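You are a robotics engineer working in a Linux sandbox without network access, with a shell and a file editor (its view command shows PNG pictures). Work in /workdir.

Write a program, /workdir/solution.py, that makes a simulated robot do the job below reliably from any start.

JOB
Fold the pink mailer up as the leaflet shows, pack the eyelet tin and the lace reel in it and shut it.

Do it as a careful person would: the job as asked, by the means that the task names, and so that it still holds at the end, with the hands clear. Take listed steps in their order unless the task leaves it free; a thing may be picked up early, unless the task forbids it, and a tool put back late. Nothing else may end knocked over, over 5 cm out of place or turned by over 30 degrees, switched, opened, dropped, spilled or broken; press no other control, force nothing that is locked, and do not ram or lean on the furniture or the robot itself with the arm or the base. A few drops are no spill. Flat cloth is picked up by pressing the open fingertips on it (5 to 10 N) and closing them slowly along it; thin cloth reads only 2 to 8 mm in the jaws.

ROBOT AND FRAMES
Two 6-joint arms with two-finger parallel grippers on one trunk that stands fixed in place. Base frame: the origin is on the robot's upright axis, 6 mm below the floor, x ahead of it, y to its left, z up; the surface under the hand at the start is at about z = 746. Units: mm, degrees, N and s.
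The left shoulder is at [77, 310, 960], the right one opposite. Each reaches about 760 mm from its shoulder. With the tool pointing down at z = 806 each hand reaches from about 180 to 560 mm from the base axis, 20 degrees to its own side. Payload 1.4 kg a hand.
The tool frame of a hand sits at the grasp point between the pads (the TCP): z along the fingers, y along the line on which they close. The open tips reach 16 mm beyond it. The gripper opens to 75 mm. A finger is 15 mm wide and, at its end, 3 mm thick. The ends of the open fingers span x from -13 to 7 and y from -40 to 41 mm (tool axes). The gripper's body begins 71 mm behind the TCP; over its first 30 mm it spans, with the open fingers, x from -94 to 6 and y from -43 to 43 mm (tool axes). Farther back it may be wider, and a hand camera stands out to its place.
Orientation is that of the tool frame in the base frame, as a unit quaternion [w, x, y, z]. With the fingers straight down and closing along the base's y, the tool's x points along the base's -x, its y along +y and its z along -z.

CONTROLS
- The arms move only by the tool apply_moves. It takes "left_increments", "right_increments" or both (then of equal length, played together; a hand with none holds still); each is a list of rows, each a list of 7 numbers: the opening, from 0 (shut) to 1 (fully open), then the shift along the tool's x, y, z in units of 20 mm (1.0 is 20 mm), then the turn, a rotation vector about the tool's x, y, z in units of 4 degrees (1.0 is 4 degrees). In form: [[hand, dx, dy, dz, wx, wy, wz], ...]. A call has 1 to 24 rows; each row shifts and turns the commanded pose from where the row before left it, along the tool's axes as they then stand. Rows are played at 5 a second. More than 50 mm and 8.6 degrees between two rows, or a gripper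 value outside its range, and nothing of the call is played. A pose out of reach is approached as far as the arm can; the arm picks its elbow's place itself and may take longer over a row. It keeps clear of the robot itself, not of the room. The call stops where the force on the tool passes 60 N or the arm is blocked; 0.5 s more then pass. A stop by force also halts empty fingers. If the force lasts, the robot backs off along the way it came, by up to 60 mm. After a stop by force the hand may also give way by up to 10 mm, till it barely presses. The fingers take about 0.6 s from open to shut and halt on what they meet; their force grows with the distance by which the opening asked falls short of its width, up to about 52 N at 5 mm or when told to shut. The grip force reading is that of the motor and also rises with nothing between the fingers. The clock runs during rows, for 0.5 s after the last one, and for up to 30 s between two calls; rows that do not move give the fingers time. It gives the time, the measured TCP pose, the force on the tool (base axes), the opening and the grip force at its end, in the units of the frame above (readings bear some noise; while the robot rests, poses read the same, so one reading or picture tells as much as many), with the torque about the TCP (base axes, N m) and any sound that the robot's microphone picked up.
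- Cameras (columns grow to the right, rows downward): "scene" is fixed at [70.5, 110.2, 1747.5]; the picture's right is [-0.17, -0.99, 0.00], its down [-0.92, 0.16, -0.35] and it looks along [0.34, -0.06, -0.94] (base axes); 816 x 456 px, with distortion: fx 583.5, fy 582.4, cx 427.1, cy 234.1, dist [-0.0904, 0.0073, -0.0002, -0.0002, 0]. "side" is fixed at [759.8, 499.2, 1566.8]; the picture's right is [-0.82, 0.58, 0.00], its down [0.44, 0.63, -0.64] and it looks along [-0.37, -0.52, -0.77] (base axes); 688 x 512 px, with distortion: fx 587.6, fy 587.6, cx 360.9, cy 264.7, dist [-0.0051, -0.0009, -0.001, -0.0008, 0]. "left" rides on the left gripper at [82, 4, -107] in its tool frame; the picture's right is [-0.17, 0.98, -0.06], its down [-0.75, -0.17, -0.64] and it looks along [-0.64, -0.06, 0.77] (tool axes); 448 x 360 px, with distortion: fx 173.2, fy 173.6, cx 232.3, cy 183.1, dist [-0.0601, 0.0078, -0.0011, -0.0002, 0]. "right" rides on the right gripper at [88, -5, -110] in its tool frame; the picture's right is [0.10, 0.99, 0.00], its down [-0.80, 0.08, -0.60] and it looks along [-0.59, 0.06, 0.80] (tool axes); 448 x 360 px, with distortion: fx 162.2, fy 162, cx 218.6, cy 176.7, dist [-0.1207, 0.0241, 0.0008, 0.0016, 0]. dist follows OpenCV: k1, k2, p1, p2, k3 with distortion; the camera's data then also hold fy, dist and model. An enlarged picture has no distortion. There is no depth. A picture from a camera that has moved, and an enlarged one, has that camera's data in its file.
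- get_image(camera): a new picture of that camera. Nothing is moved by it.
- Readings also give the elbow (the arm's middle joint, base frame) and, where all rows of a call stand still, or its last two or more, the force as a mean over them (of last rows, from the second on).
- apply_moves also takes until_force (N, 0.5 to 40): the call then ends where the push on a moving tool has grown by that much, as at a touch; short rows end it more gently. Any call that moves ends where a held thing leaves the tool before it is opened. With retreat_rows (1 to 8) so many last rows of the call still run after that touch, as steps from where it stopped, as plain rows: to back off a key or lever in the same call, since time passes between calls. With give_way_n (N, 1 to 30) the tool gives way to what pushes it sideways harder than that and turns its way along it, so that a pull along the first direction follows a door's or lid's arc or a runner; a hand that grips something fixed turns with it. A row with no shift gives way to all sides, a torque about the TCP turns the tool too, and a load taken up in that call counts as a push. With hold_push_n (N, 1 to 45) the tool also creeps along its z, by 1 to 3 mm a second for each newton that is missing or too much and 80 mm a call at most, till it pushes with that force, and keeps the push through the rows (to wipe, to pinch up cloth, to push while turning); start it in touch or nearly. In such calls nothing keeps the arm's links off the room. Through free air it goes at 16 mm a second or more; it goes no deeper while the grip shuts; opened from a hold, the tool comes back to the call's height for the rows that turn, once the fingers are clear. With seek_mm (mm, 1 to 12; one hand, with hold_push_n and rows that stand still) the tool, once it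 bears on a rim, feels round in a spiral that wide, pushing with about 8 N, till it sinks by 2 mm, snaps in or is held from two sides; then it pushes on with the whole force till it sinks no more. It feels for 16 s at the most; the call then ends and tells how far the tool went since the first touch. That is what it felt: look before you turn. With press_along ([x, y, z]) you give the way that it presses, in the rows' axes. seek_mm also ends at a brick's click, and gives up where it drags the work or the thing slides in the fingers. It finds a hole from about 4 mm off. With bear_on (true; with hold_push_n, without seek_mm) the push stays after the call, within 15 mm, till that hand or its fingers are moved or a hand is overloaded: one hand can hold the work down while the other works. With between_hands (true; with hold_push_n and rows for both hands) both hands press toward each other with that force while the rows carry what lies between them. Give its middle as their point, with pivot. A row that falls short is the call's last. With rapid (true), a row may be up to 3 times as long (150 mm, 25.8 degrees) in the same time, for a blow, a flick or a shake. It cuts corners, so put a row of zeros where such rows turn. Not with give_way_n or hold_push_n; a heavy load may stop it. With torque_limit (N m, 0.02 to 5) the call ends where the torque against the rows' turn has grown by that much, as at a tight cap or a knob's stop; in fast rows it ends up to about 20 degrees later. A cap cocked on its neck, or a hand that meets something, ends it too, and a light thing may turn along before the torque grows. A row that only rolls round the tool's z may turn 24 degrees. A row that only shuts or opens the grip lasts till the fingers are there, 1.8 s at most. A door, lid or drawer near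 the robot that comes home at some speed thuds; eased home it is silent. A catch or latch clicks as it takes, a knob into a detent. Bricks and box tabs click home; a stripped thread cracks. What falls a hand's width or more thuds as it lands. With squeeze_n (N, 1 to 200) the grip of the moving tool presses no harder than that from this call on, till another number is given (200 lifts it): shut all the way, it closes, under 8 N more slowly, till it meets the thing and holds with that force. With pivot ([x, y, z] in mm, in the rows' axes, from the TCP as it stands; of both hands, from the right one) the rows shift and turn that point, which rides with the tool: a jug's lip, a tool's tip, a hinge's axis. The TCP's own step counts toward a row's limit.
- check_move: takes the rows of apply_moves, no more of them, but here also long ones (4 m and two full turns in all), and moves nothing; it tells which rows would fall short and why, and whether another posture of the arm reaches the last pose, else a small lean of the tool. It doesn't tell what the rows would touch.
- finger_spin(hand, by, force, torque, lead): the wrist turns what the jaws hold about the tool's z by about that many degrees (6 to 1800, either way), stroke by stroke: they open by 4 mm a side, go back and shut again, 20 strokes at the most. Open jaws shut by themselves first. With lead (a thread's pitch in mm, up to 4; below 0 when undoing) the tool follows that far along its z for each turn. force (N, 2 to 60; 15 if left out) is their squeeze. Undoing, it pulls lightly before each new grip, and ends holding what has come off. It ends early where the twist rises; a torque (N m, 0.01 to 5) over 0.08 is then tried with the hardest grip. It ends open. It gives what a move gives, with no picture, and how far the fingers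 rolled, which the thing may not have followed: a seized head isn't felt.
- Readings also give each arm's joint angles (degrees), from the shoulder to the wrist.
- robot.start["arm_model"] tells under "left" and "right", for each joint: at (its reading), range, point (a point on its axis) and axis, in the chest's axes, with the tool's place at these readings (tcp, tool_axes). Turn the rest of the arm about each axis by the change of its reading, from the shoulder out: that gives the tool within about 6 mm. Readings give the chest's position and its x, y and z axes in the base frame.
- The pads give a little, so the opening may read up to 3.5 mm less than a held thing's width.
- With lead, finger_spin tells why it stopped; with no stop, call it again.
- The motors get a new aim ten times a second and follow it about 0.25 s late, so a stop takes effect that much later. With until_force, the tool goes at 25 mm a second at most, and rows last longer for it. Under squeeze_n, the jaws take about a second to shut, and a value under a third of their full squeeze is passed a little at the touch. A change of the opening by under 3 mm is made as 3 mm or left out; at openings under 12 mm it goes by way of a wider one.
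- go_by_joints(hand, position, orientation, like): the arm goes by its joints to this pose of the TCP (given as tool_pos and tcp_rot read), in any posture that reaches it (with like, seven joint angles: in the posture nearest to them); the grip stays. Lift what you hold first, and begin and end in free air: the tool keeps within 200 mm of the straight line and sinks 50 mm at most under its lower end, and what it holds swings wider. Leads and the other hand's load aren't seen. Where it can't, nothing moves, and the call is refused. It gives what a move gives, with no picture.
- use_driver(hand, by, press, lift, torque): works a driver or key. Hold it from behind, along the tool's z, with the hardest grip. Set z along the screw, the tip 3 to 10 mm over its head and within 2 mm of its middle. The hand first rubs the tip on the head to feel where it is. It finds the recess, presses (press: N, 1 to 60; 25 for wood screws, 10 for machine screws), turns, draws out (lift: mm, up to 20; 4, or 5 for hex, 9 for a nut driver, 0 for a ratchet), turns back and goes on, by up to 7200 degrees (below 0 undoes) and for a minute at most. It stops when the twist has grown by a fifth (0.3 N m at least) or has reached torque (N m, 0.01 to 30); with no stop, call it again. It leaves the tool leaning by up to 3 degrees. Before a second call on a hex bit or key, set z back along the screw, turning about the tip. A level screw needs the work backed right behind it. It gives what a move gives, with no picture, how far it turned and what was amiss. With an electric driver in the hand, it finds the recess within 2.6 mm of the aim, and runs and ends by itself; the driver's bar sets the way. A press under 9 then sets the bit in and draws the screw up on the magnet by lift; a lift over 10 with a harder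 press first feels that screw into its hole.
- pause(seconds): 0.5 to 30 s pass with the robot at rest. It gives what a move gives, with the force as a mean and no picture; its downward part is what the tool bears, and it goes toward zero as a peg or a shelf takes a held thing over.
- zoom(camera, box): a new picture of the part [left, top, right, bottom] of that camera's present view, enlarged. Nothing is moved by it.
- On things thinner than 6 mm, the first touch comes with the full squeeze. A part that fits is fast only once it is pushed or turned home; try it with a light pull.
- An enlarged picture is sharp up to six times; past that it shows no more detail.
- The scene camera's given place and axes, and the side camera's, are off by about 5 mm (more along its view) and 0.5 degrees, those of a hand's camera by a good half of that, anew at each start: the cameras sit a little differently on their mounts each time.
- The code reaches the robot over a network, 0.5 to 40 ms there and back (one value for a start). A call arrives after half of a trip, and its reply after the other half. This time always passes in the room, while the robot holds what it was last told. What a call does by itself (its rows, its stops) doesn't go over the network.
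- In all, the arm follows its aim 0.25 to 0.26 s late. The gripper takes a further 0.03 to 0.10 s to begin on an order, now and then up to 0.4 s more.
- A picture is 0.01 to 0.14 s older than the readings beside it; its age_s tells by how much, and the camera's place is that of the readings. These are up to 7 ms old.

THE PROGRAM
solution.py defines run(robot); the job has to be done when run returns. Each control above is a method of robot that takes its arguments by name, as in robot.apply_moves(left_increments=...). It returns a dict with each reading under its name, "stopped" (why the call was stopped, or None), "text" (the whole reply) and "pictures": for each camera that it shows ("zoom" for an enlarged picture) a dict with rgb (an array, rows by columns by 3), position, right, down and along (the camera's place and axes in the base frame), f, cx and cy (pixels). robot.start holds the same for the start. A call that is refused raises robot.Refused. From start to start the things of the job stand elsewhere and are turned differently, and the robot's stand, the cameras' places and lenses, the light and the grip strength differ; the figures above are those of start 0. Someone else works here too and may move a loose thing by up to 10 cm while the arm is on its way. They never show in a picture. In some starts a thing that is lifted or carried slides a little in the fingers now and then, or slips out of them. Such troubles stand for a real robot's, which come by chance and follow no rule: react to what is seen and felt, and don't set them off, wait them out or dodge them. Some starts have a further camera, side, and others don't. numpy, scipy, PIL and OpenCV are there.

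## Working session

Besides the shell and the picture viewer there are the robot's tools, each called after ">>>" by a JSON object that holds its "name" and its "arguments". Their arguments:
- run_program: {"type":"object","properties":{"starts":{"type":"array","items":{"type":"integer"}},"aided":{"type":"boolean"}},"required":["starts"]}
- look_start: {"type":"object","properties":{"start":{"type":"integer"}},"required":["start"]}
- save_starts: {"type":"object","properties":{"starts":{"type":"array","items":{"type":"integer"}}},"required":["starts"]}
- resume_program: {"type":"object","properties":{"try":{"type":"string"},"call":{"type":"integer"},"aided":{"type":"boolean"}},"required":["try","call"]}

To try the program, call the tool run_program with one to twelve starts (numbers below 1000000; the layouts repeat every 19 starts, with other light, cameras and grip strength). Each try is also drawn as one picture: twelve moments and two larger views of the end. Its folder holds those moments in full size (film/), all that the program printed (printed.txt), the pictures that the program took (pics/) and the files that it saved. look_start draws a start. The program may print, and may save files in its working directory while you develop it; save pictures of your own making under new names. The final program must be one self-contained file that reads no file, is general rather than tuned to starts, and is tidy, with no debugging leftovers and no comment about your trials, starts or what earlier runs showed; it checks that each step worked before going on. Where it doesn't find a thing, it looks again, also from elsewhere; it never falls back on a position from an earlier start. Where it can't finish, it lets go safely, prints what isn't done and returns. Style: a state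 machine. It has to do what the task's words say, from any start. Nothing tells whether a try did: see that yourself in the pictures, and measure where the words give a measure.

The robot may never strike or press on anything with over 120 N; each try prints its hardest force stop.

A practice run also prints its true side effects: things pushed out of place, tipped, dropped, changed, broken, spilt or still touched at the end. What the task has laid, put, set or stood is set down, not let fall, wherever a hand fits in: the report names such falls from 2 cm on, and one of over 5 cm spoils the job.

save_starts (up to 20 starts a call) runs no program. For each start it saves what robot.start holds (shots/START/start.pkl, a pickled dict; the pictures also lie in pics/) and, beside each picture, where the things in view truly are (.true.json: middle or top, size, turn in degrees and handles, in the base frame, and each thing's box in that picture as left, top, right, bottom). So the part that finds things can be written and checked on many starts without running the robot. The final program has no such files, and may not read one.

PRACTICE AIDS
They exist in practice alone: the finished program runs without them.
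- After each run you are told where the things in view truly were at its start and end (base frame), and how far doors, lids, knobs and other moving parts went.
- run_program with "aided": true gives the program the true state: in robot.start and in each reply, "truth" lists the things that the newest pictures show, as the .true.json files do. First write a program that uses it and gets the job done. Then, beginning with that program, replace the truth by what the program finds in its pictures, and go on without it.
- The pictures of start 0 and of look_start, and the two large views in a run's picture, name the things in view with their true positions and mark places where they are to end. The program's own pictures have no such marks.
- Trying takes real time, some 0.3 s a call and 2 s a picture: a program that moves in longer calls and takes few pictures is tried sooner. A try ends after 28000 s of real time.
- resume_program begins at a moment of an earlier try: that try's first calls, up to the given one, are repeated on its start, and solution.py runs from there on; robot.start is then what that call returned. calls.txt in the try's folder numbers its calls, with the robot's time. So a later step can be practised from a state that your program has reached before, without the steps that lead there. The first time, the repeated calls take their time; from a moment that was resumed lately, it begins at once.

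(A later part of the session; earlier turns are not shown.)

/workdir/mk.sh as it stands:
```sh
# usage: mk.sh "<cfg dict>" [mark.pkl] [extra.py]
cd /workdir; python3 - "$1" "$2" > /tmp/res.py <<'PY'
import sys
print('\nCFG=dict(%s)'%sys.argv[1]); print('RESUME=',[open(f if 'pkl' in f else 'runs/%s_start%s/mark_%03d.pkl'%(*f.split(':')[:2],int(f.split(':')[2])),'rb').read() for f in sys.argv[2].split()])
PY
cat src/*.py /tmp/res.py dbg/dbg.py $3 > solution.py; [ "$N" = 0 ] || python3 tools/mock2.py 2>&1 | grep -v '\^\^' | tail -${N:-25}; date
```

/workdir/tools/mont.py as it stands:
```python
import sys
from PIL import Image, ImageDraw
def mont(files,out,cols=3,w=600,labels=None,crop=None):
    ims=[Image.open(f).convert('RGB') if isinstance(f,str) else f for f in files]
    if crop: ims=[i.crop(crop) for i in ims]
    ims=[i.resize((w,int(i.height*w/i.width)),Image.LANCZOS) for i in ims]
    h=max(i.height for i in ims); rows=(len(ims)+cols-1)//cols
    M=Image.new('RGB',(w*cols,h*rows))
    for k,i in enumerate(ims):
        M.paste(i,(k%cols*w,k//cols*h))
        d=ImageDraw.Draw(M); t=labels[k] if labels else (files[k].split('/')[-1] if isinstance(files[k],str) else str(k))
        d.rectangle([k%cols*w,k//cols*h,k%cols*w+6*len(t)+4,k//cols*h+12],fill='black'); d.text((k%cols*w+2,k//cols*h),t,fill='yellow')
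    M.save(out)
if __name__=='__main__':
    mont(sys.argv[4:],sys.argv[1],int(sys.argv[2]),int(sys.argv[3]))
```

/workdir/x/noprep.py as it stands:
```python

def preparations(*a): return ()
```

>>> {"name": "resume_program", "arguments": {"try": "100_start31", "call": 69, "aided": true}}

```text
start 31: the program ran to its end; ended at 123 s after 40 calls; force stops 0; side effects: none; picture: runs/104_start31/film.png
truly, at the start (base frame, mm): pink mailer middle [338.0, -62.0, 732.0], turned -134.0 degrees; eyelet tin middle [591.0, 62.0, 738.0], turned 179.0 degrees; pink mailer inside top [341.0, -65.0, 733.0], turned -134.0 degrees; lace reel middle [296.0, -293.0, 740.0], turned -140.0 degrees; spacer strip middle [371.0, 462.0, 739.0], turned 16.0 degrees; spacer strip middle [399.0, 409.0, 739.0], turned -16.0 degrees; spacer strip middle [423.0, 499.0, 743.0], turned -15.0 degrees; board rest middle [416.0, 516.0, 736.0], turned 18.0 degrees; spacer strip middle [406.0, 566.0, 743.0], turned -47.0 degrees; spacer strip middle [387.0, 364.0, 732.0], turned -15.0 degrees; pink mailer right lid wing middle [390.0, -235.0, 732.0], turned to 0.0 degrees (shut 90.0, open 0.0); pink mailer right back ear middle [328.0, -185.0, 732.0], turned to 0.0 degrees (shut 90.0, open 0.0); book page middle [379.0, 266.0, 744.0], turned -105.0 degrees; book back board middle [551.0, 417.0, 753.0], turned -105.0 degrees; board rest middle [421.0, 255.0, 735.0], turned -105.0 degrees; pink mailer right inner wall middle [217.0, -189.0, 732.0], turned to -0.0 degrees (shut 90.0, open 0.0)
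truly, at the end (base frame, mm): pink mailer middle [339.0, -62.0, 732.0], turned -133.0 degrees; eyelet tin middle [617.0, 165.0, 738.0], turned 164.0 degrees; pink mailer inside top [342.0, -65.0, 733.0], turned -133.0 degrees; lace reel middle [296.0, -293.0, 740.0], turned -140.0 degrees; book page middle [379.0, 266.0, 744.0], turned -105.0 degrees; pink mailer right lid wing middle [392.0, -235.0, 732.0], turned to 0.0 degrees (shut 90.0, open 0.0); board rest middle [421.0, 255.0, 735.0], turned -105.0 degrees; book page middle [462.0, 244.0, 744.0], turned -105.0 degrees; pink mailer right back ear middle [347.0, -167.0, 753.0], turned to 102.2 degrees (shut 90.0, open 0.0); pink mailer left front ear middle [348.0, 61.0, 732.0], turned to 0.0 degrees (shut 90.0, open 0.0); pink mailer left inner wall middle [459.0, 66.0, 732.0], turned to -0.0 degrees (shut 90.0, open 0.0); pink mailer left wall top middle [437.0, 42.0, 732.0], turned to -0.0 degrees (shut 90.0, open 0.0); pink mailer lid middle [453.0, -170.0, 732.0], turned to 0.0 degrees (shut 90.0, open 0.0); pink mailer tuck flap middle [507.0, -221.0, 732.0], turned to -0.0 degrees (shut 90.0, open 0.0); pink mailer left outer wall middle [414.0, 17.0, 732.0], turned to 0.0 degrees (shut 90.0, open 0.0); spacer strip middle [387.0, 364.0, 732.0], turned -15.0 degrees
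truly, parts that move: pink mailer right lid wing turns from 90 (shut) to 0 (open) degrees: 0 at the start, 0 to 0 on the way, 0 at the end; pink mailer right back ear turns from 90 (shut) to 0 (open) degrees: 0 at the start, 0 to 172 on the way, 102.2 at the end; pink mailer right inner wall turns from 90 (shut) to 0 (open) degrees: -0 at the start, -0 to -0 on the way, -0 at the end; pink mailer left front ear turns from 90 (shut) to 0 (open) degrees: -0 at the start, -0 to -0 on the way, 0 at the end; pink mailer left inner wall turns from 90 (shut) to 0 (open) degrees: -0 at the start, -0 to -0 on the way, -0 at the end; pink mailer left wall top turns from 90 (shut) to 0 (open) degrees: -0 at the start, -0 to -0 on the way, -0 at the end; pink mailer lid turns from 90 (shut) to 0 (open) degrees: -0 at the start, -0 to -0 on the way, 0 at the end; pink mailer tuck flap turns from 90 (shut) to 0 (open) degrees: -0 at the start, -0 to -0 on the way, -0 at the end
```

```bash
cd /workdir && cat src/a_kin.py | sed -n 60,132p; cat tools/mock2.py | head -60; grep -n "def across" -A12 src/*.py | head -40
```

```text
# ---------------------------------------------------------------- arm kinematics

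WRIST = vec(-44, 0, -166.3)
JOINT_LOW = vec(-148, -88, 2, -88, 2, -118)
JOINT_HIGH = vec(173, 118, 175, 88, 178, 118)
JOINT_HOME = vec(0, 0, 90, 0, 90, 0)


def chain(hand, q):
    """Tool pose, joint places and joint axes at the joint angles q."""
    s = SIGN[hand]
    links = [vec(60, 300 * s, 960), vec(20, 0, 0), vec(0, 0, 264), vec(245, 0, 60), vec(74, 0, 0), vec(0, 0, 0)]
    local_axes = [-s * EZ, EY, EY, EY, s * EZ, -s * EX]
    place, rotation, places, axes = np.zeros(3), np.eye(3), [], []
    for link, axis, angle in zip(links, local_axes, q - JOINT_HOME):
        place = place + rotation @ link
        places.append(place)
        axes.append(rotation @ axis)
        rotation = rotation @ turn(axis * angle)
    rotation = rotation @ np.column_stack([-EZ, EY, EX])
    return frame(rotation, place - rotation @ WRIST), np.array(places), np.array(axes)


def joints_for(hand, pose):
    """Joint angles for a tool pose, and how many degrees they stay inside their limits."""
    s = SIGN[hand]
    wrist = apply(pose, WRIST) - vec(60, 300 * s, 960)
    heading = np.degrees(np.arctan2(wrist[1], wrist[0]))
    tool = turn(-heading * EZ) @ pose[:3, :3]
    pitch = np.arctan2(-tool[2, 2], tool[0, 2])
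    swing = np.degrees(np.arcsin(np.clip(tool[1, 2], -1, 1)))
    rest = turn(-swing * EZ) @ turn(-np.degrees(pitch) * EY) @ tool
    roll = np.degrees(np.arctan2(rest[2, 1], rest[1, 1]))
    out = np.hypot(wrist[0], wrist[1]) - 20 - 74 * np.cos(pitch)
    up = wrist[2] + 74 * np.sin(pitch)
    upper, fore, span = 264.0, np.hypot(245, 60), np.hypot(out, up)
    bend = np.arccos(np.clip((span ** 2 - upper ** 2 - fore ** 2) / (2 * upper * fore), -1, 1))
    shoulder = np.degrees(np.arctan2(out, up) - np.arctan2(fore * np.sin(bend), upper + fore * np.cos(bend)))
    elbow = np.degrees(bend + np.arctan2(60, 245))
    q = vec(-s * heading, shoulder, elbow, np.degrees(pitch) - shoulder - elbow + 90, 90 + s * swing, -s * roll)
    return q, min(np.min(q - JOINT_LOW), np.min(JOINT_HIGH - q), (upper + fore - 8 - span) / 2)


CHEST_FRONT, CHEST_TOP = 150, 835
HAND_BALLS = np.array(2 * [(0, 0, 10, 7), (-10, 0, -10, 17), (-22, 0, -35, 28)]
                      + [(-44, 0, -112, 30), (-44, 0, -140, 30), (85, 0, -115, 21), (50, 0, -125, 12), (15, 0, -125, 12)]
                      + [(x, y, -72, 26) for x in (-14, -72) for y in (-21, 21)], float)
JAW_SIDES = np.array([-1] * 3 + [1] * 3 + [0] * 5 + [-1, 1] * 2)


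def arm_balls(hand, q, grip=0):
    """Middles and radii of balls that cover the fingers, the hand, the wrist motors and the forearm."""
    pose, places, axes = chain(hand, q)
    out = SIGN[hand] * axes[4]
    arm = [places[4], places[4] + 40 * out, places[4] + 75 * out, places[3],
           *(places[3] + k * (places[2] - places[3]) for k in (0.2, 0.4, 0.6))]
    x, y, z, radii = HAND_BALLS.T
    opened = np.c_[x, JAW_SIDES * np.maximum(abs(y), 0.62 * grip), z]
    return np.vstack([apply(pose, opened), arm]), np.r_[radii, 36, 38, 38, 42, 32, 32, 32]


def chest_gap(balls):
    middles, radii = balls
    beyond = middles[:, [0, 2]] - (CHEST_FRONT, CHEST_TOP)
    plate = np.linalg.norm(np.maximum(beyond, 0), axis=1) + np.minimum(beyond.max(1), 0)
    post = np.hypot(middles[:, 0] - 60, abs(middles[:, 1]) - 300) - 50 + np.maximum(middles[:, 2] - 1000, 0)
    return (np.minimum(plate, post) - radii).min()


def arm_gap(one, other):
    return (np.linalg.norm(one[0][:, None] - other[0], axis=2) - one[1][:, None] - other[1]).min()
"""dry run of solution.py: kinematic checks and clearances. args: layout number or mark.pkl"""
import sys,pickle,os,traceback,json,glob; sys.path[:0]=['/workdir','/workdir/tools']; ARG=(sys.argv[1:] or ['3'])[0]; PK=os.path.abspath(ARG) if 'pkl' in ARG else None; K=0 if PK else int(ARG); os.chdir('/tmp'); os.environ['OMP_NUM_THREADS']='1'
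import solution as S, numpy as np, hand as H
from scipy.spatial.transform import Rotation
if PK: S.RESUME=[open(PK,'rb').read()]
QUIET=os.environ.get('Q')
S.print=lambda *a,**k: print(*a) if a[0] in('TROUBLE','  choose') or ': ' in a[0] else None
class R:
    Refused=FloatingPointError
    def __init__(s):
        s.start=pickle.load(open(f'/workdir/shots/{K}/start.pkl','rb')); s.r={k:v for k,v in s.start.items() if k!='pictures'}; s.r['text']=''; s.T={h:S.reading(s.r,h) for h in S.HANDS}; s.t=0
    def apply_moves(s,**k):
        s.r=dict(s.r); s.t+=.5+.2*max(len(k.get(h+'_increments',[])) for h in S.HANDS)
        for h,a in S.JOB.body.arms.items():
            T=S.chain(h,a.q)[0]; q=Rotation.from_matrix(T[:3,:3]).as_quat(); s.r[h+'_tcp_rot']=[q[3],*q[:3]]; s.r[h+'_tool_pos']=T[:3,3]; s.r[h+'_gripper_width']=a.grip or (46 if 'pack' in S.CUR else 0)
        return s.r
    def pause(s,seconds): s.t+=seconds; return s.r
    def get_image(s,**k): return dict(s.r,pictures=s.start['pictures'])
    def zoom(s,camera,box): return dict(s.r,pictures={'zoom':s.start['pictures'][camera]})
_p=S._play; SEEN=set()
def play(b,**o):
    job=S.JOB; worst={}; paths=[[q for *_,q in a.queue] or [a.q] for a in b.arms.values()]
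    for i in range(max(map(len,paths))): worst['arms']=min(worst.get('arms',99),S.arm_gap(*(a.balls(2*q-a.read_joints(q)[0]) for a,p in zip(b.arms.values(),paths) for q in [p[min(i,len(p)-1)]])))
    for h,a in b.arms.items():
        for e in a.queue:
            aim,g,q=e; qt=q+(a.errors*S.error_causes(h,q)).sum(0); P=S.inverse(job.mailer)@a.stand@S.chain(h,qt)[0]; qa,room=S.joints_for(h,aim); fast=id(aim) in FAST
            m=H.gaps(P,round(g/3)*3,job.angles,tip=17 if fast else -10) if fast or not QUIET else {'low':99}; m['low']-=15; m['chest']=S.chest_gap(S.arm_balls(h,qa))-22; m['room']=room+3
            mid,rad=a.balls(qt); m['clutter']=(job.table.gaps(mid)-rad).min()+12
            for k,v in m.items(): k=h[0]+' '+k+'!'*(fast and k in S.PANELS); worst[k]=min(worst.get(k,99),v)
    w={k:round(v) for k,v in worst.items() if v<3 and (S.CUR,k) not in SEEN}; SEEN.update((S.CUR,k) for k in w)
    if w: print('  warn',' '.join('%s:%d'%(f.name,f.lineno) for f in traceback.extract_stack() if f.name not in('play','<module>','run','<lambda>','work','perform')),w)
    _p(b,**o)
FAST={}; _to=S.Arm.to
def to(a,*x,**k):
    n=len(a.queue); _to(a,*x,**k)
    if k.get('pace')==40 and type(a) is S.Arm: FAST.update({id(e[0]):e for e in a.queue[n:]})
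S.Arm.to=to
S._play=play; S.Body.check_apart=lambda s:None; S.Arm.holds=lambda *a:True; S.peek=lambda *a:None; S.mark=lambda j,n:(None if QUIET and n in S.STATES else print(n),setattr(S,'CUR',n))
S.Job.see_mailer=lambda j,*m:(j.mailer,j.angles,1,j.overview); S.find_thing=lambda v,t,n,*a:S.JOB.things[n]
def survey(job):
    th={t['name']:t for f in glob.glob(f'/workdir/shots/{K}/pics/*.true.json') for t in json.load(open(f))['things']}; m=th['pink mailer']; v=job.overview=job.scene()
    M,_=S.find_flat_blank(v,S.vec(400,0),m['centre'][2]); job.table=S.Table(v,M); job.set_mailer(M); job.calibrated_at=M[:3,3]
    for n in job.things: t=job.things[n]=S.Thing(1,S.vec(*(th[n]['centre']+M[:3,3]-m['centre'])[:2],job.table.height),th[n]['yaw'],1); job.table.free(t.place)
    S.park(job.body,job.left,job.right)
S.STATES['find the blank']=S.STATES['find the blank']._replace(act=survey)
S.calibrate=lambda job,m:setattr(job,'calibrated_at',m[:3,3])
r=R(); S.run(r); print('mock time',round(r.t))
src/d_arm.py:229:def across(arm, back=0, out=0):
src/d_arm.py-230-    """The jaws close along y, the camera is toward the robot; the hand leans back and out to its own side."""
src/d_arm.py-231-    return turn(-arm.sign * out * EX) @ turn(-back * EY) @ DOWN
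src/d_arm.py-232-
src/d_arm.py-233-
src/d_arm.py-234-def along(arm, out=0, back=0):
src/d_arm.py-235-    """The jaws close along x, the camera is on the outside; the hand leans out to its own side and back."""
src/d_arm.py-236-    return turn(-back * EY) @ turn(-arm.sign * out * EX) @ turn(-arm.sign * 90 * EZ) @ DOWN
```

```bash
cd /workdir && cat runs/103_start26/log.txt | cut -c1-260 | head -40; cat p.sh
```

```text
MARK 465 lock the left inner wall t=901
take_bac r 65,-71,46 off 1,-1,1 F 0.0,0.0,0.0 w30 |     ==  469 [ 0. -2.  0.] 0  front=83 back=38 lid=5 flap=40 lbe=91 rfe=98 rbe=90
pinch r 65,-75,46 off 3,-3,0 F 0.0,0.0,0.0 w3 |     ==  473 [ 0. -2.  0.] 0 1 front=83 back=38 lid=5 flap=40 rfe=98 rbe=90
swing_ba r 21,-75,40 off -1,-2,1 F -0.8,-0.0,-0.6 w3 |     ==  477 [-6. -3.  0.] 1  front=83 back=91 lid=4 flap=40 rfe=98 rbe=91
hold_bac r 22,-83,40 off 0,-2,0 F -0.8,-0.0,-0.6 w3 |     ==  481 [-6. -3.  1.] 1 1 front=83 back=92 lid=4 flap=40 rfe=98 rbe=75
  see 484 (388,-32,-4) back=89 rfe=107 TRUE rfe=98 rbe=75 ro=1 POSE [ 0. -1.  1.] -0 tilt 1
roll_sid l -12,26,62 off 16,10,5 F -0.0,-1.5,-2.0 w61 | r 30,-81,42 off 2,-6,0 F -0.8,0.0,-0.6 w3 |     ==  488 [10. -2.  3.] -5 2 back=84 lfe=103 lbe=93 lo=75 lt=92 li=11 rfe=98 rbe=72 ro=2
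roll_sid l -12,56,19 off 26,-14,27 F 0.0,0.0,-0.6 w41 |     ==  492 [18. -5.  0.] -9  front=91 lfe=140 lbe=107 lo=92 lt=35 li=82 rfe=98 rbe=69
lock the left inner wall: the left inner wall does not roll in
TROUBLE 41.1 2.6 [('lock_side_wall', 'roll_side_wall(job, arm)'), ('roll_side_wall', "raise Trouble(f'the {arm.hand} inner wall does not roll in')")]
let_go l -6,86,160 off -1,0,1 F 0.0,0.0,0.0 w74 |     ==  496 [13. -4.  0.] -6  front=86 back=84 lid=4 flap=38 li=39 rfe=98 rbe=71
let_go r 5,-121,142 off 2,-3,-1 F 0.0,0.0,0.0 w29 |     ==  500 [12. -4.  0.] -6  front=86 lfe=102 lbe=102 lo=51 lt=53 li=39 rfe=98 rbe=82
  see 505 (399,-36,-10) back=42 lbe=104 lo=53 lt=34 li=61
  thing 505 reel 0.92 [ 241. -339.] -2
  thing 505  tin 0.79 [531. 168.] 165
MARK 505 end t=930
# usage: p.sh dir cols w pattern first count
cd /workdir; python3 tools/mont.py v/m.png $2 $3 $(ls runs/$1*/pics/*.png | grep -E "$4" | tail -n $5 | head -n ${6:-99})
```

```bash
cd /workdir && N=0 sh mk.sh "once=['lock']" "100:26:465" x/noprep.py; python3 tools/mock2.py runs/100_start26/mark_465.pkl 2>&1 | tail -12; N=0 sh mk.sh "once=['lock'],angles=dict(flap=0,lid=0)" "100:26:465" x/noprep.py; python3 tools/mock2.py runs/100_start26/mark_465.pkl 2>&1 | tail -12; python3 tools/sum.py 100_start26 | cut -c1-200 | head -70
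```

```text
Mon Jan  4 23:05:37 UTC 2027
lock the left inner wall
  warn lock_side_wall:1539 roll_side_wall:1474 {'l left inner': -1, 'l flap': -1, 'l lid': 1, 'l left wing': 1, 'r flap': -1, 'r right wing': -1}
  warn lock_side_wall:1543 close_side_wall:1489 {'l left front ear': -1, 'l left back ear': 1}
  warn look:2427 look:980 {'r lid': 2}
end
mock time 35
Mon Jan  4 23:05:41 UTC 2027
lock the left inner wall
  warn lock_side_wall:1539 roll_side_wall:1474 {'l left inner': -1}
  warn lock_side_wall:1539 roll_side_wall:1477 {'l lid': 2, 'l left wing': -1}
  warn lock_side_wall:1543 close_side_wall:1489 {'l left front ear': -1, 'l left back ear': 1}
  warn look:2427 look:980 {'r right front ear': 2}
end
mock time 35
## 100_start26 left: ['lock the left inner wall'] front=85 back=84 lid=4 flap=37 lfe=102 lbe=97 lo=43 lt=11 li=77 rfe=99 rbe=82
0 find blank (277,-81,-38) reel 0.92 [241 -339] -2 tin 0.69 [473 151] 128; 56 fold a first ear | ((R,(40,65),0,-10),0) m=7 (278,-81,-38) lbe=-3 rbe=106 | (310,-50,15) m=2; 75 shift | (R,0) (311,-52,15
```

```bash
cd /workdir && N=0 sh mk.sh "" && Q=1 python3 tools/mock2.py 3 2>&1 | tail -5
```

```text
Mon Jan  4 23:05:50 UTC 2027
shift the mailer
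  choose shift_mailer ('left', None) m=10 0s
end
left: [] 
mock time 778
```

>>> {"name": "run_program", "arguments": {"starts": [21,22,23,27,29,30,34,50,56,44,45,43], "aided": true}}

```text
start 21: the program ran to its end; ended at 1011 s after 486 calls; force stops 0; side effects: none; picture: runs/105_start21/film.png
truly, at the start (base frame, mm): pink mailer middle [381.0, -137.0, 743.0], turned -97.0 degrees; eyelet tin middle [517.0, 48.0, 750.0], turned 59.0 degrees; pink mailer inside top [385.0, -138.0, 744.0], turned -97.0 degrees; lace reel middle [427.0, -336.0, 750.0], turned 111.0 degrees; spacer strip middle [449.0, 363.0, 754.0], turned -25.0 degrees; spacer strip middle [452.0, 398.0, 754.0], turned -11.0 degrees; spacer strip middle [433.0, 302.0, 752.0], turned -11.0 degrees; pink mailer right inner wall middle [361.0, -312.0, 743.0], turned to -0.0 degrees (shut 90.0, open 0.0); pink mailer right wall top middle [365.0, -279.0, 743.0], turned to -0.0 degrees (shut 90.0, open 0.0); pink mailer right front ear middle [293.0, -224.0, 743.0], turned to -0.0 degrees (shut 90.0, open 0.0); pink mailer right outer wall middle [369.0, -245.0, 743.0], turned to -0.0 degrees (shut 90.0, open 0.0); board rest middle [473.0, 397.0, 747.0], turned -44.0 degrees; spacer strip middle [471.0, 493.0, 749.0], turned -11.0 degrees; book page middle [427.0, 209.0, 754.0], turned -101.0 degrees; pink mailer right back ear middle [448.0, -242.0, 743.0], turned to 0.0 degrees (shut 90.0, open 0.0); spacer strip middle [513.0, 459.0, 754.0], turned 6.0 degrees
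truly, at the end (base frame, mm): pink mailer middle [389.0, -62.0, 743.0], turned -92.0 degrees; eyelet tin middle [383.0, -94.0, 753.0], turned 0.0 degrees; pink mailer inside top [393.0, -62.0, 744.0], turned -92.0 degrees; lace reel middle [382.0, -34.0, 753.0], turned 119.0 degrees; book page middle [427.0, 209.0, 754.0], turned -101.0 degrees; board rest middle [473.0, 200.0, 746.0], turned -101.0 degrees; book page middle [519.0, 190.0, 754.0], turned -101.0 degrees; spacer strip middle [433.0, 302.0, 752.0], turned -11.0 degrees; pink mailer right wall top middle [387.0, -137.0, 804.0], turned to 89.0 degrees (shut 90.0, open 0.0); pink mailer left wall top middle [391.0, 13.0, 804.0], turned to 88.1 degrees (shut 90.0, open 0.0); pink mailer right outer wall middle [386.0, -140.0, 774.0], turned to 89.5 degrees (shut 90.0, open 0.0); pink mailer right back ear middle [414.0, -138.0, 772.0], turned to 89.4 degrees (shut 90.0, open 0.0); pink mailer left outer wall middle [392.0, 17.0, 774.0], turned to 89.6 degrees (shut 90.0, open 0.0); pink mailer left back ear middle [418.0, 12.0, 772.0], turned to 90.1 degrees (shut 90.0, open 0.0); pink mailer right lid wing middle [387.0, -129.0, 782.0], turned to 89.9 degrees (shut 90.0, open 0.0); pink mailer right inner wall middle [387.0, -133.0, 774.0], turned to 90.3 degrees (shut 90.0, open 0.0)
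truly, parts that move: pink mailer right inner wall turns from 90 (shut) to 0 (open) degrees: -0 at the start, -0 to 109.9 on the way, 90.3 at the end; pink mailer right wall top turns from 90 (shut) to 0 (open) degrees: -0 at the start, -0 to 98.5 on the way, 89 at the end; pink mailer right front ear turns from 90 (shut) to 0 (open) degrees: -0 at the start, -24.8 to 172 on the way, 89.4 at the end; pink mailer right outer wall turns from 90 (shut) to 0 (open) degrees: -0 at the start, -0 to 90.7 on the way, 89.5 at the end; pink mailer right back ear turns from 90 (shut) to 0 (open) degrees: 0 at the start, 0 to 172 on the way, 89.4 at the end; pink mailer left inner wall turns from 90 (shut) to 0 (open) degrees: -0 at the start, -0 to 108.9 on the way, 91.3 at the end; pink mailer left wall top turns from 90 (shut) to 0 (open) degrees: -0 at the start, -0 to 97.7 on the way, 88.1 at the end; pink mailer left outer wall turns from 90 (shut) to 0 (open) degrees: -0 at the start, -0 to 90.9 on the way, 89.6 at the end
left: [] front=89 back=91 lid=89 flap=91 lfe=90 lbe=90 lw=91 lo=90 lt=88 li=91 rfe=89 rbe=89 rw=90 ro=90 rt=89 ri=90

start 22: the program ran to its end; ended at 980 s after 503 calls; force stops 0; side effects: none; picture: runs/105_start22/film.png
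truly, at the start (base frame, mm): pink mailer middle [363.0, -92.0, 744.0], turned -91.0 degrees; eyelet tin middle [591.0, 98.0, 752.0], turned -33.0 degrees; pink mailer inside top [367.0, -92.0, 746.0], turned -91.0 degrees; lace reel middle [594.0, -360.0, 751.0], turned -3.0 degrees; pink mailer right inner wall middle [360.0, -268.0, 744.0], turned to -0.0 degrees (shut 90.0, open 0.0); pink mailer right wall top middle [360.0, -235.0, 744.0], turned to -0.0 degrees (shut 90.0, open 0.0); pink mailer right front ear middle [283.0, -187.0, 744.0], turned to -0.0 degrees (shut 90.0, open 0.0); pink mailer right outer wall middle [361.0, -201.0, 744.0], turned to -0.0 degrees (shut 90.0, open 0.0); pink mailer right back ear middle [439.0, -189.0, 744.0], turned to 0.0 degrees (shut 90.0, open 0.0); pink mailer front wall middle [283.0, -90.0, 744.0], turned to 0.0 degrees (shut 90.0, open 0.0); board rest middle [461.0, 431.0, 748.0], turned -13.0 degrees; spacer strip middle [488.0, 361.0, 753.0], turned -15.0 degrees; spacer strip middle [500.0, 408.0, 752.0], turned -15.0 degrees; pink mailer back wall middle [442.0, -93.0, 744.0], turned to -0.0 degrees (shut 90.0, open 0.0); spacer strip middle [494.0, 311.0, 751.0], turned -31.0 degrees; pink mailer right lid wing middle [518.0, -184.0, 744.0], turned to 0.0 degrees (shut 90.0, open 0.0)
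truly, at the end (base frame, mm): pink mailer middle [402.0, -18.0, 744.0], turned -93.0 degrees; eyelet tin middle [590.0, 224.0, 752.0], turned -10.0 degrees; pink mailer inside top [406.0, -19.0, 746.0], turned -93.0 degrees; lace reel middle [594.0, -360.0, 751.0], turned -3.0 degrees; book page middle [440.0, 183.0, 757.0], turned -95.0 degrees; board rest middle [480.0, 179.0, 748.0], turned -95.0 degrees; pink mailer right lid wing middle [449.0, -110.0, 853.0], turned to -0.9 degrees (shut 90.0, open 0.0); book page middle [521.0, 175.0, 757.0], turned -95.0 degrees; pink mailer left lid wing middle [458.0, 68.0, 853.0], turned to -0.4 degrees (shut 90.0, open 0.0); spacer strip middle [494.0, 311.0, 751.0], turned -31.0 degrees; pink mailer right wall top middle [398.0, -93.0, 806.0], turned to 87.9 degrees (shut 90.0, open 0.0); pink mailer left wall top middle [407.0, 57.0, 806.0], turned to 86.4 degrees (shut 90.0, open 0.0); spacer strip middle [488.0, 361.0, 753.0], turned -15.0 degrees; pink mailer right back ear middle [426.0, -95.0, 774.0], turned to 90.0 degrees (shut 90.0, open 0.0); pink mailer right outer wall middle [398.0, -97.0, 775.0], turned to 89.6 degrees (shut 90.0, open 0.0); pink mailer right inner wall middle [398.0, -90.0, 776.0], turned to 91.4 degrees (shut 90.0, open 0.0)
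truly, parts that move: pink mailer right inner wall turns from 90 (shut) to 0 (open) degrees: -0 at the start, -0 to 110.1 on the way, 91.4 at the end; pink mailer right wall top turns from 90 (shut) to 0 (open) degrees: -0 at the start, -0 to 98.6 on the way, 87.9 at the end; pink mailer right front ear turns from 90 (shut) to 0 (open) degrees: -0 at the start, -25.6 to 172 on the way, 90 at the end; pink mailer right outer wall turns from 90 (shut) to 0 (open) degrees: -0 at the start, -0 to 90.8 on the way, 89.6 at the end; pink mailer right back ear turns from 90 (shut) to 0 (open) degrees: 0 at the start, 0 to 172 on the way, 90 at the end; pink mailer front wall turns from 90 (shut) to 0 (open) degrees: 0 at the start, 0 to 145.6 on the way, 89.3 at the end; pink mailer back wall turns from 90 (shut) to 0 (open) degrees: -0 at the start, -0 to 89.3 on the way, 89.3 at the end; pink mailer right lid wing turns from 90 (shut) to 0 (open) degrees: 0 at the start, -0.9 to 0.1 on the way, -0.9 at the end
left: ['pack the eyelet tin'] front=89 back=89 lfe=90 lbe=90 lo=90 lt=86 li=93 rfe=90 rbe=90 ro=90 rt=88 ri=91

start 23: the program ran to its end; ended at 1050 s after 502 calls; force stops 0; side effects: mailer lid is still touched; mailer flap is still touched; picture: runs/105_start23/film.png
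truly, at the start (base frame, mm): pink mailer middle [436.0, -11.0, 743.0], turned -81.0 degrees; eyelet tin middle [687.0, 296.0, 750.0], turned -120.0 degrees; pink mailer inside top [440.0, -11.0, 745.0], turned -81.0 degrees; lace reel middle [616.0, -177.0, 751.0], turned -180.0 degrees; spacer strip middle [440.0, 521.0, 754.0], turned -3.0 degrees; spacer strip middle [443.0, 569.0, 754.0], turned -3.0 degrees; board rest middle [422.0, 603.0, 747.0], turned 20.0 degrees; yellow baby t-shirt middle [452.0, -408.0, 763.0], its own corners (two of the hem, then the upper outer ends) [[387.0, -483.0, 743.0], [438.0, -472.0, 763.0], [541.0, -493.0, 745.0], [421.0, -313.0, 743.0]], the middle of its top edge [537.0, -442.0, 750.0], 26% lying open; spacer strip middle [437.0, 474.0, 744.0], turned -3.0 degrees; spacer strip middle [446.0, 617.0, 753.0], turned -4.0 degrees; spacer strip middle [448.0, 665.0, 751.0], turned -4.0 degrees; book page middle [461.0, 335.0, 755.0], turned -114.0 degrees; book back board middle [587.0, 561.0, 765.0], turned -93.0 degrees; board rest middle [502.0, 316.0, 746.0], turned -114.0 degrees; thumb nut middle [582.0, 389.0, 748.0], turned 45.0 degrees; book page middle [543.0, 298.0, 755.0], turned -114.0 degrees
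truly, at the end (base frame, mm): pink mailer middle [261.0, -118.0, 816.0], turned -155.0 degrees; eyelet tin middle [309.0, -118.0, 793.0], turned 98.0 degrees; pink mailer inside top [263.0, -121.0, 815.0], turned -155.0 degrees; lace reel middle [272.0, -139.0, 811.0], turned 77.0 degrees; pink mailer lid middle [326.0, -194.0, 873.0], turned to 9.7 degrees (shut 90.0, open 0.0); pink mailer tuck flap middle [341.0, -181.0, 914.0], turned to 109.5 degrees (shut 90.0, open 0.0); pink mailer left lid wing middle [377.0, -149.0, 853.0], turned to 88.2 degrees (shut 90.0, open 0.0); pink mailer right lid wing middle [266.0, -200.0, 909.0], turned to 90.6 degrees (shut 90.0, open 0.0); pink mailer left wall top middle [357.0, -113.0, 829.0], turned to 87.1 degrees (shut 90.0, open 0.0); pink mailer back wall middle [284.0, -170.0, 812.0], turned to 90.2 degrees (shut 90.0, open 0.0); pink mailer right wall top middle [234.0, -171.0, 892.0], turned to 80.8 degrees (shut 90.0, open 0.0); pink mailer left inner wall middle [338.0, -103.0, 809.0], turned to 92.2 degrees (shut 90.0, open 0.0); pink mailer front wall middle [272.0, -89.0, 865.0], turned to 89.5 degrees (shut 90.0, open 0.0); pink mailer left back ear middle [342.0, -123.0, 791.0], turned to 90.0 degrees (shut 90.0, open 0.0); pink mailer left outer wall middle [343.0, -100.0, 806.0], turned to 89.6 degrees (shut 90.0, open 0.0); pink mailer left front ear middle [336.0, -77.0, 821.0], turned to 90.0 degrees (shut 90.0, open 0.0)
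truly, parts that move: pink mailer left inner wall turns from 90 (shut) to 0 (open) degrees: -0 at the start, -0 to 108.7 on the way, 92.2 at the end; pink mailer right inner wall turns from 90 (shut) to 0 (open) degrees: -0 at the start, -0 to 110 on the way, 98.5 at the end; pink mailer left wall top turns from 90 (shut) to 0 (open) degrees: -0 at the start, -0 to 93.7 on the way, 87.1 at the end; pink mailer left outer wall turns from 90 (shut) to 0 (open) degrees: -0 at the start, -0 to 90.9 on the way, 89.6 at the end; pink mailer left back ear turns from 90 (shut) to 0 (open) degrees: 0 at the start, 0 to 172 on the way, 90 at the end; pink mailer left front ear turns from 90 (shut) to 0 (open) degrees: -0 at the start, -15.7 to 172 on the way, 90 at the end; pink mailer left lid wing turns from 90 (shut) to 0 (open) degrees: 0 at the start, -1.1 to 170.7 on the way, 88.2 at the end; pink mailer back wall turns from 90 (shut) to 0 (open) degrees: -0 at the start, -0 to 91.3 on the way, 90.2 at the end
left: ['make out how the mailer lies'] front=90 back=90 lid=10 flap=110 lfe=90 lbe=90 lw=88 lo=90 lt=87 li=92 rfe=89 rbe=89 rw=91 ro=90 rt=81 ri=98

start 27: the program ran to its end; ended at 1435 s after 715 calls; force stops 0; side effects: none; picture: runs/105_start27/film.png
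truly, at the start (base frame, mm): pink mailer middle [369.0, 134.0, 740.0], turned -69.0 degrees; eyelet tin middle [570.0, 6.0, 746.0], turned -132.0 degrees; pink mailer inside top [373.0, 136.0, 741.0], turned -69.0 degrees; lace reel middle [415.0, 370.0, 747.0], turned 105.0 degrees; pink mailer left wall top middle [319.0, 268.0, 740.0], turned to -0.0 degrees (shut 90.0, open 0.0); pink mailer left outer wall middle [331.0, 236.0, 740.0], turned to -0.0 degrees (shut 90.0, open 0.0); pink mailer left inner wall middle [307.0, 299.0, 740.0], turned to -0.0 degrees (shut 90.0, open 0.0); pink mailer left back ear middle [408.0, 252.0, 740.0], turned to 0.0 degrees (shut 90.0, open 0.0); yellow baby t-shirt middle [484.0, -269.0, 760.0], its own corners (two of the hem, then the upper outer ends) [[443.0, -360.0, 740.0], [488.0, -335.0, 760.0], [593.0, -325.0, 741.0], [426.0, -188.0, 739.0]], the middle of its top edge [575.0, -278.0, 747.0], 26% lying open; pink mailer left front ear middle [262.0, 197.0, 740.0], turned to -0.0 degrees (shut 90.0, open 0.0); pink mailer left lid wing middle [485.0, 273.0, 740.0], turned to 0.0 degrees (shut 90.0, open 0.0); pink mailer back wall middle [444.0, 162.0, 740.0], turned to -0.0 degrees (shut 90.0, open 0.0); pink mailer front wall middle [295.0, 106.0, 740.0], turned to 0.0 degrees (shut 90.0, open 0.0); pink mailer lid middle [516.0, 190.0, 740.0], turned to -0.0 degrees (shut 90.0, open 0.0); thumb nut middle [430.0, 479.0, 744.0], turned 132.0 degrees; book page middle [341.0, 503.0, 751.0], turned -77.0 degrees
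truly, at the end (base frame, mm): pink mailer middle [374.0, -55.0, 740.0], turned -89.0 degrees; eyelet tin middle [364.0, -85.0, 749.0], turned 177.0 degrees; pink mailer inside top [378.0, -55.0, 741.0], turned -89.0 degrees; lace reel middle [370.0, -29.0, 750.0], turned 90.0 degrees; yellow baby t-shirt middle [481.0, -270.0, 759.0], its own corners (two of the hem, then the upper outer ends) [[443.0, -361.0, 740.0], [488.0, -335.0, 758.0], [593.0, -323.0, 741.0], [425.0, -189.0, 739.0]], the middle of its top edge [574.0, -277.0, 746.0], 27% lying open; pink mailer right wall top middle [375.0, -130.0, 801.0], turned to 88.6 degrees (shut 90.0, open 0.0); pink mailer right outer wall middle [375.0, -133.0, 771.0], turned to 89.5 degrees (shut 90.0, open 0.0); pink mailer right back ear middle [402.0, -129.0, 769.0], turned to 89.4 degrees (shut 90.0, open 0.0); pink mailer right lid wing middle [375.0, -121.0, 780.0], turned to 90.4 degrees (shut 90.0, open 0.0); pink mailer right inner wall middle [375.0, -126.0, 771.0], turned to 90.7 degrees (shut 90.0, open 0.0); pink mailer left wall top middle [373.0, 21.0, 801.0], turned to 93.6 degrees (shut 90.0, open 0.0); pink mailer right front ear middle [347.0, -130.0, 769.0], turned to 89.4 degrees (shut 90.0, open 0.0); pink mailer left outer wall middle [373.0, 24.0, 771.0], turned to 89.6 degrees (shut 90.0, open 0.0); pink mailer left back ear middle [400.0, 21.0, 769.0], turned to 89.9 degrees (shut 90.0, open 0.0); pink mailer left lid wing middle [373.0, 12.0, 780.0], turned to 90.3 degrees (shut 90.0, open 0.0); pink mailer left inner wall middle [373.0, 17.0, 771.0], turned to 85.7 degrees (shut 90.0, open 0.0)
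truly, parts that move: pink mailer left wall top turns from 90 (shut) to 0 (open) degrees: -0 at the start, -0 to 96.9 on the way, 93.6 at the end; pink mailer left outer wall turns from 90 (shut) to 0 (open) degrees: -0 at the start, -0 to 91.4 on the way, 89.6 at the end; pink mailer left inner wall turns from 90 (shut) to 0 (open) degrees: -0 at the start, -0 to 108.1 on the way, 85.7 at the end; pink mailer left back ear turns from 90 (shut) to 0 (open) degrees: 0 at the start, 0 to 172 on the way, 89.9 at the end; pink mailer left front ear turns from 90 (shut) to 0 (open) degrees: -0 at the start, -20.1 to 172 on the way, 89.5 at the end; pink mailer left lid wing turns from 90 (shut) to 0 (open) degrees: 0 at the start, 0 to 172 on the way, 90.3 at the end; pink mailer back wall turns from 90 (shut) to 0 (open) degrees: -0 at the start, -0 to 91.3 on the way, 90.9 at the end; pink mailer front wall turns from 90 (shut) to 0 (open) degrees: 0 at the start, 0 to 143.6 on the way, 89.3 at the end
left: ['stand the lid up'] front=89 back=91 lid=87 flap=92 lfe=90 lbe=90 lw=90 lo=90 lt=94 li=86 rfe=89 rbe=89 rw=90 ro=90 rt=89 ri=91

start 29: the program ran to its end; ended at 1097 s after 541 calls; force stops 0; side effects: none; picture: runs/105_start29/film.png
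truly, at the start (base frame, mm): pink mailer middle [471.0, 31.0, 738.0], turned -86.0 degrees; eyelet tin middle [659.0, 291.0, 745.0], turned 55.0 degrees; pink mailer inside top [475.0, 31.0, 739.0], turned -86.0 degrees; lace reel middle [635.0, -157.0, 745.0], turned -143.0 degrees; spacer strip middle [349.0, 516.0, 748.0], turned -32.0 degrees; board rest middle [361.0, 540.0, 741.0], turned -22.0 degrees; yellow baby t-shirt middle [428.0, -422.0, 758.0], its own corners (two of the hem, then the upper outer ends) [[366.0, -500.0, 738.0], [416.0, -486.0, 758.0], [520.0, -504.0, 739.0], [393.0, -329.0, 737.0]], the middle of its top edge [514.0, -453.0, 744.0], 26% lying open; spacer strip middle [346.0, 470.0, 748.0], turned -34.0 degrees; spacer strip middle [389.0, 612.0, 748.0], turned -14.0 degrees; spacer strip middle [423.0, 558.0, 745.0], turned -12.0 degrees; spacer strip middle [387.0, 650.0, 748.0], turned -1.0 degrees; book page middle [412.0, 744.0, 750.0], turned -91.0 degrees; book page middle [385.0, 336.0, 749.0], turned -119.0 degrees; book back board middle [529.0, 551.0, 759.0], turned -91.0 degrees; board rest middle [423.0, 315.0, 741.0], turned -119.0 degrees; book cover middle [494.0, 741.0, 751.0], turned -91.0 degrees
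truly, at the end (base frame, mm): pink mailer middle [400.0, -31.0, 738.0], turned -88.0 degrees; eyelet tin middle [400.0, 1.0, 748.0], turned 1.0 degrees; pink mailer inside top [404.0, -31.0, 739.0], turned -88.0 degrees; lace reel middle [401.0, -57.0, 748.0], turned -154.0 degrees; book page middle [461.0, 293.0, 749.0], turned -119.0 degrees; board rest middle [423.0, 315.0, 741.0], turned -119.0 degrees; pink mailer right wall top middle [402.0, -106.0, 799.0], turned to 81.2 degrees (shut 90.0, open 0.0); book page middle [385.0, 336.0, 749.0], turned -119.0 degrees; pink mailer left wall top middle [397.0, 44.0, 799.0], turned to 94.7 degrees (shut 90.0, open 0.0); yellow baby t-shirt middle [428.0, -422.0, 758.0], its own corners (two of the hem, then the upper outer ends) [[366.0, -500.0, 738.0], [416.0, -486.0, 758.0], [520.0, -504.0, 739.0], [393.0, -329.0, 737.0]], the middle of its top edge [514.0, -453.0, 744.0], 26% lying open; pink mailer right outer wall middle [402.0, -109.0, 769.0], turned to 89.6 degrees (shut 90.0, open 0.0); pink mailer left outer wall middle [397.0, 48.0, 769.0], turned to 89.6 degrees (shut 90.0, open 0.0); pink mailer left back ear middle [424.0, 45.0, 766.0], turned to 89.4 degrees (shut 90.0, open 0.0); pink mailer right back ear middle [429.0, -105.0, 766.0], turned to 89.9 degrees (shut 90.0, open 0.0); pink mailer right inner wall middle [402.0, -102.0, 770.0], turned to 98.0 degrees (shut 90.0, open 0.0); thumb nut middle [556.0, 302.0, 742.0], turned 96.0 degrees
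truly, parts that move: pink mailer left inner wall turns from 90 (shut) to 0 (open) degrees: -0 at the start, -0 to 108.2 on the way, 84.6 at the end; pink mailer left wall top turns from 90 (shut) to 0 (open) degrees: -0 at the start, -0 to 97.9 on the way, 94.7 at the end; pink mailer left outer wall turns from 90 (shut) to 0 (open) degrees: -0 at the start, -0.1 to 90.9 on the way, 89.6 at the end; pink mailer left back ear turns from 90 (shut) to 0 (open) degrees: 0 at the start, 0 to 172 on the way, 89.4 at the end; pink mailer left front ear turns from 90 (shut) to 0 (open) degrees: -0 at the start, -27.9 to 172 on the way, 89.5 at the end; pink mailer left lid wing turns from 90 (shut) to 0 (open) degrees: 0 at the start, -1.3 to 165.5 on the way, 89 at the end; pink mailer back wall turns from 90 (shut) to 0 (open) degrees: -0 at the start, -0 to 91.3 on the way, 91.3 at the end; pink mailer lid turns from 90 (shut) to 0 (open) degrees: -0 at the start, -5 to 91.5 on the way, 91.5 at the end
left: [] front=89 back=91 lid=92 flap=88 lfe=90 lbe=89 lw=89 lo=90 lt=95 li=85 rfe=89 rbe=90 rw=91 ro=90 rt=81 ri=98

start 30: the program ran to its end; ended at 1039 s after 494 calls; force stops 0; side effects: none; picture: runs/105_start30/film.png
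truly, at the start (base frame, mm): pink mailer middle [421.0, -40.0, 744.0], turned -103.0 degrees; eyelet tin middle [500.0, -251.0, 751.0], turned -171.0 degrees; pink mailer inside top [425.0, -40.0, 745.0], turned -103.0 degrees; lace reel middle [665.0, 130.0, 751.0], turned 99.0 degrees; yellow baby t-shirt middle [326.0, -475.0, 763.0], its own corners (two of the hem, then the upper outer ends) [[252.0, -542.0, 744.0], [304.0, -537.0, 764.0], [404.0, -570.0, 745.0], [306.0, -378.0, 743.0]], the middle of its top edge [406.0, -519.0, 750.0], 26% lying open; spacer strip middle [392.0, 459.0, 753.0], turned -36.0 degrees; spacer strip middle [396.0, 511.0, 751.0], turned -46.0 degrees; spacer strip middle [416.0, 408.0, 751.0], turned -10.0 degrees; book page middle [410.0, 295.0, 755.0], turned -111.0 degrees; board rest middle [452.0, 503.0, 747.0], turned -43.0 degrees; spacer strip middle [440.0, 541.0, 752.0], turned -10.0 degrees; spacer strip middle [448.0, 585.0, 749.0], turned -10.0 degrees; board rest middle [449.0, 280.0, 747.0], turned -111.0 degrees; book page middle [489.0, 265.0, 755.0], turned -111.0 degrees; book back board middle [575.0, 470.0, 764.0], turned -100.0 degrees; pink mailer right inner wall middle [382.0, -211.0, 744.0], turned to -0.0 degrees (shut 90.0, open 0.0)
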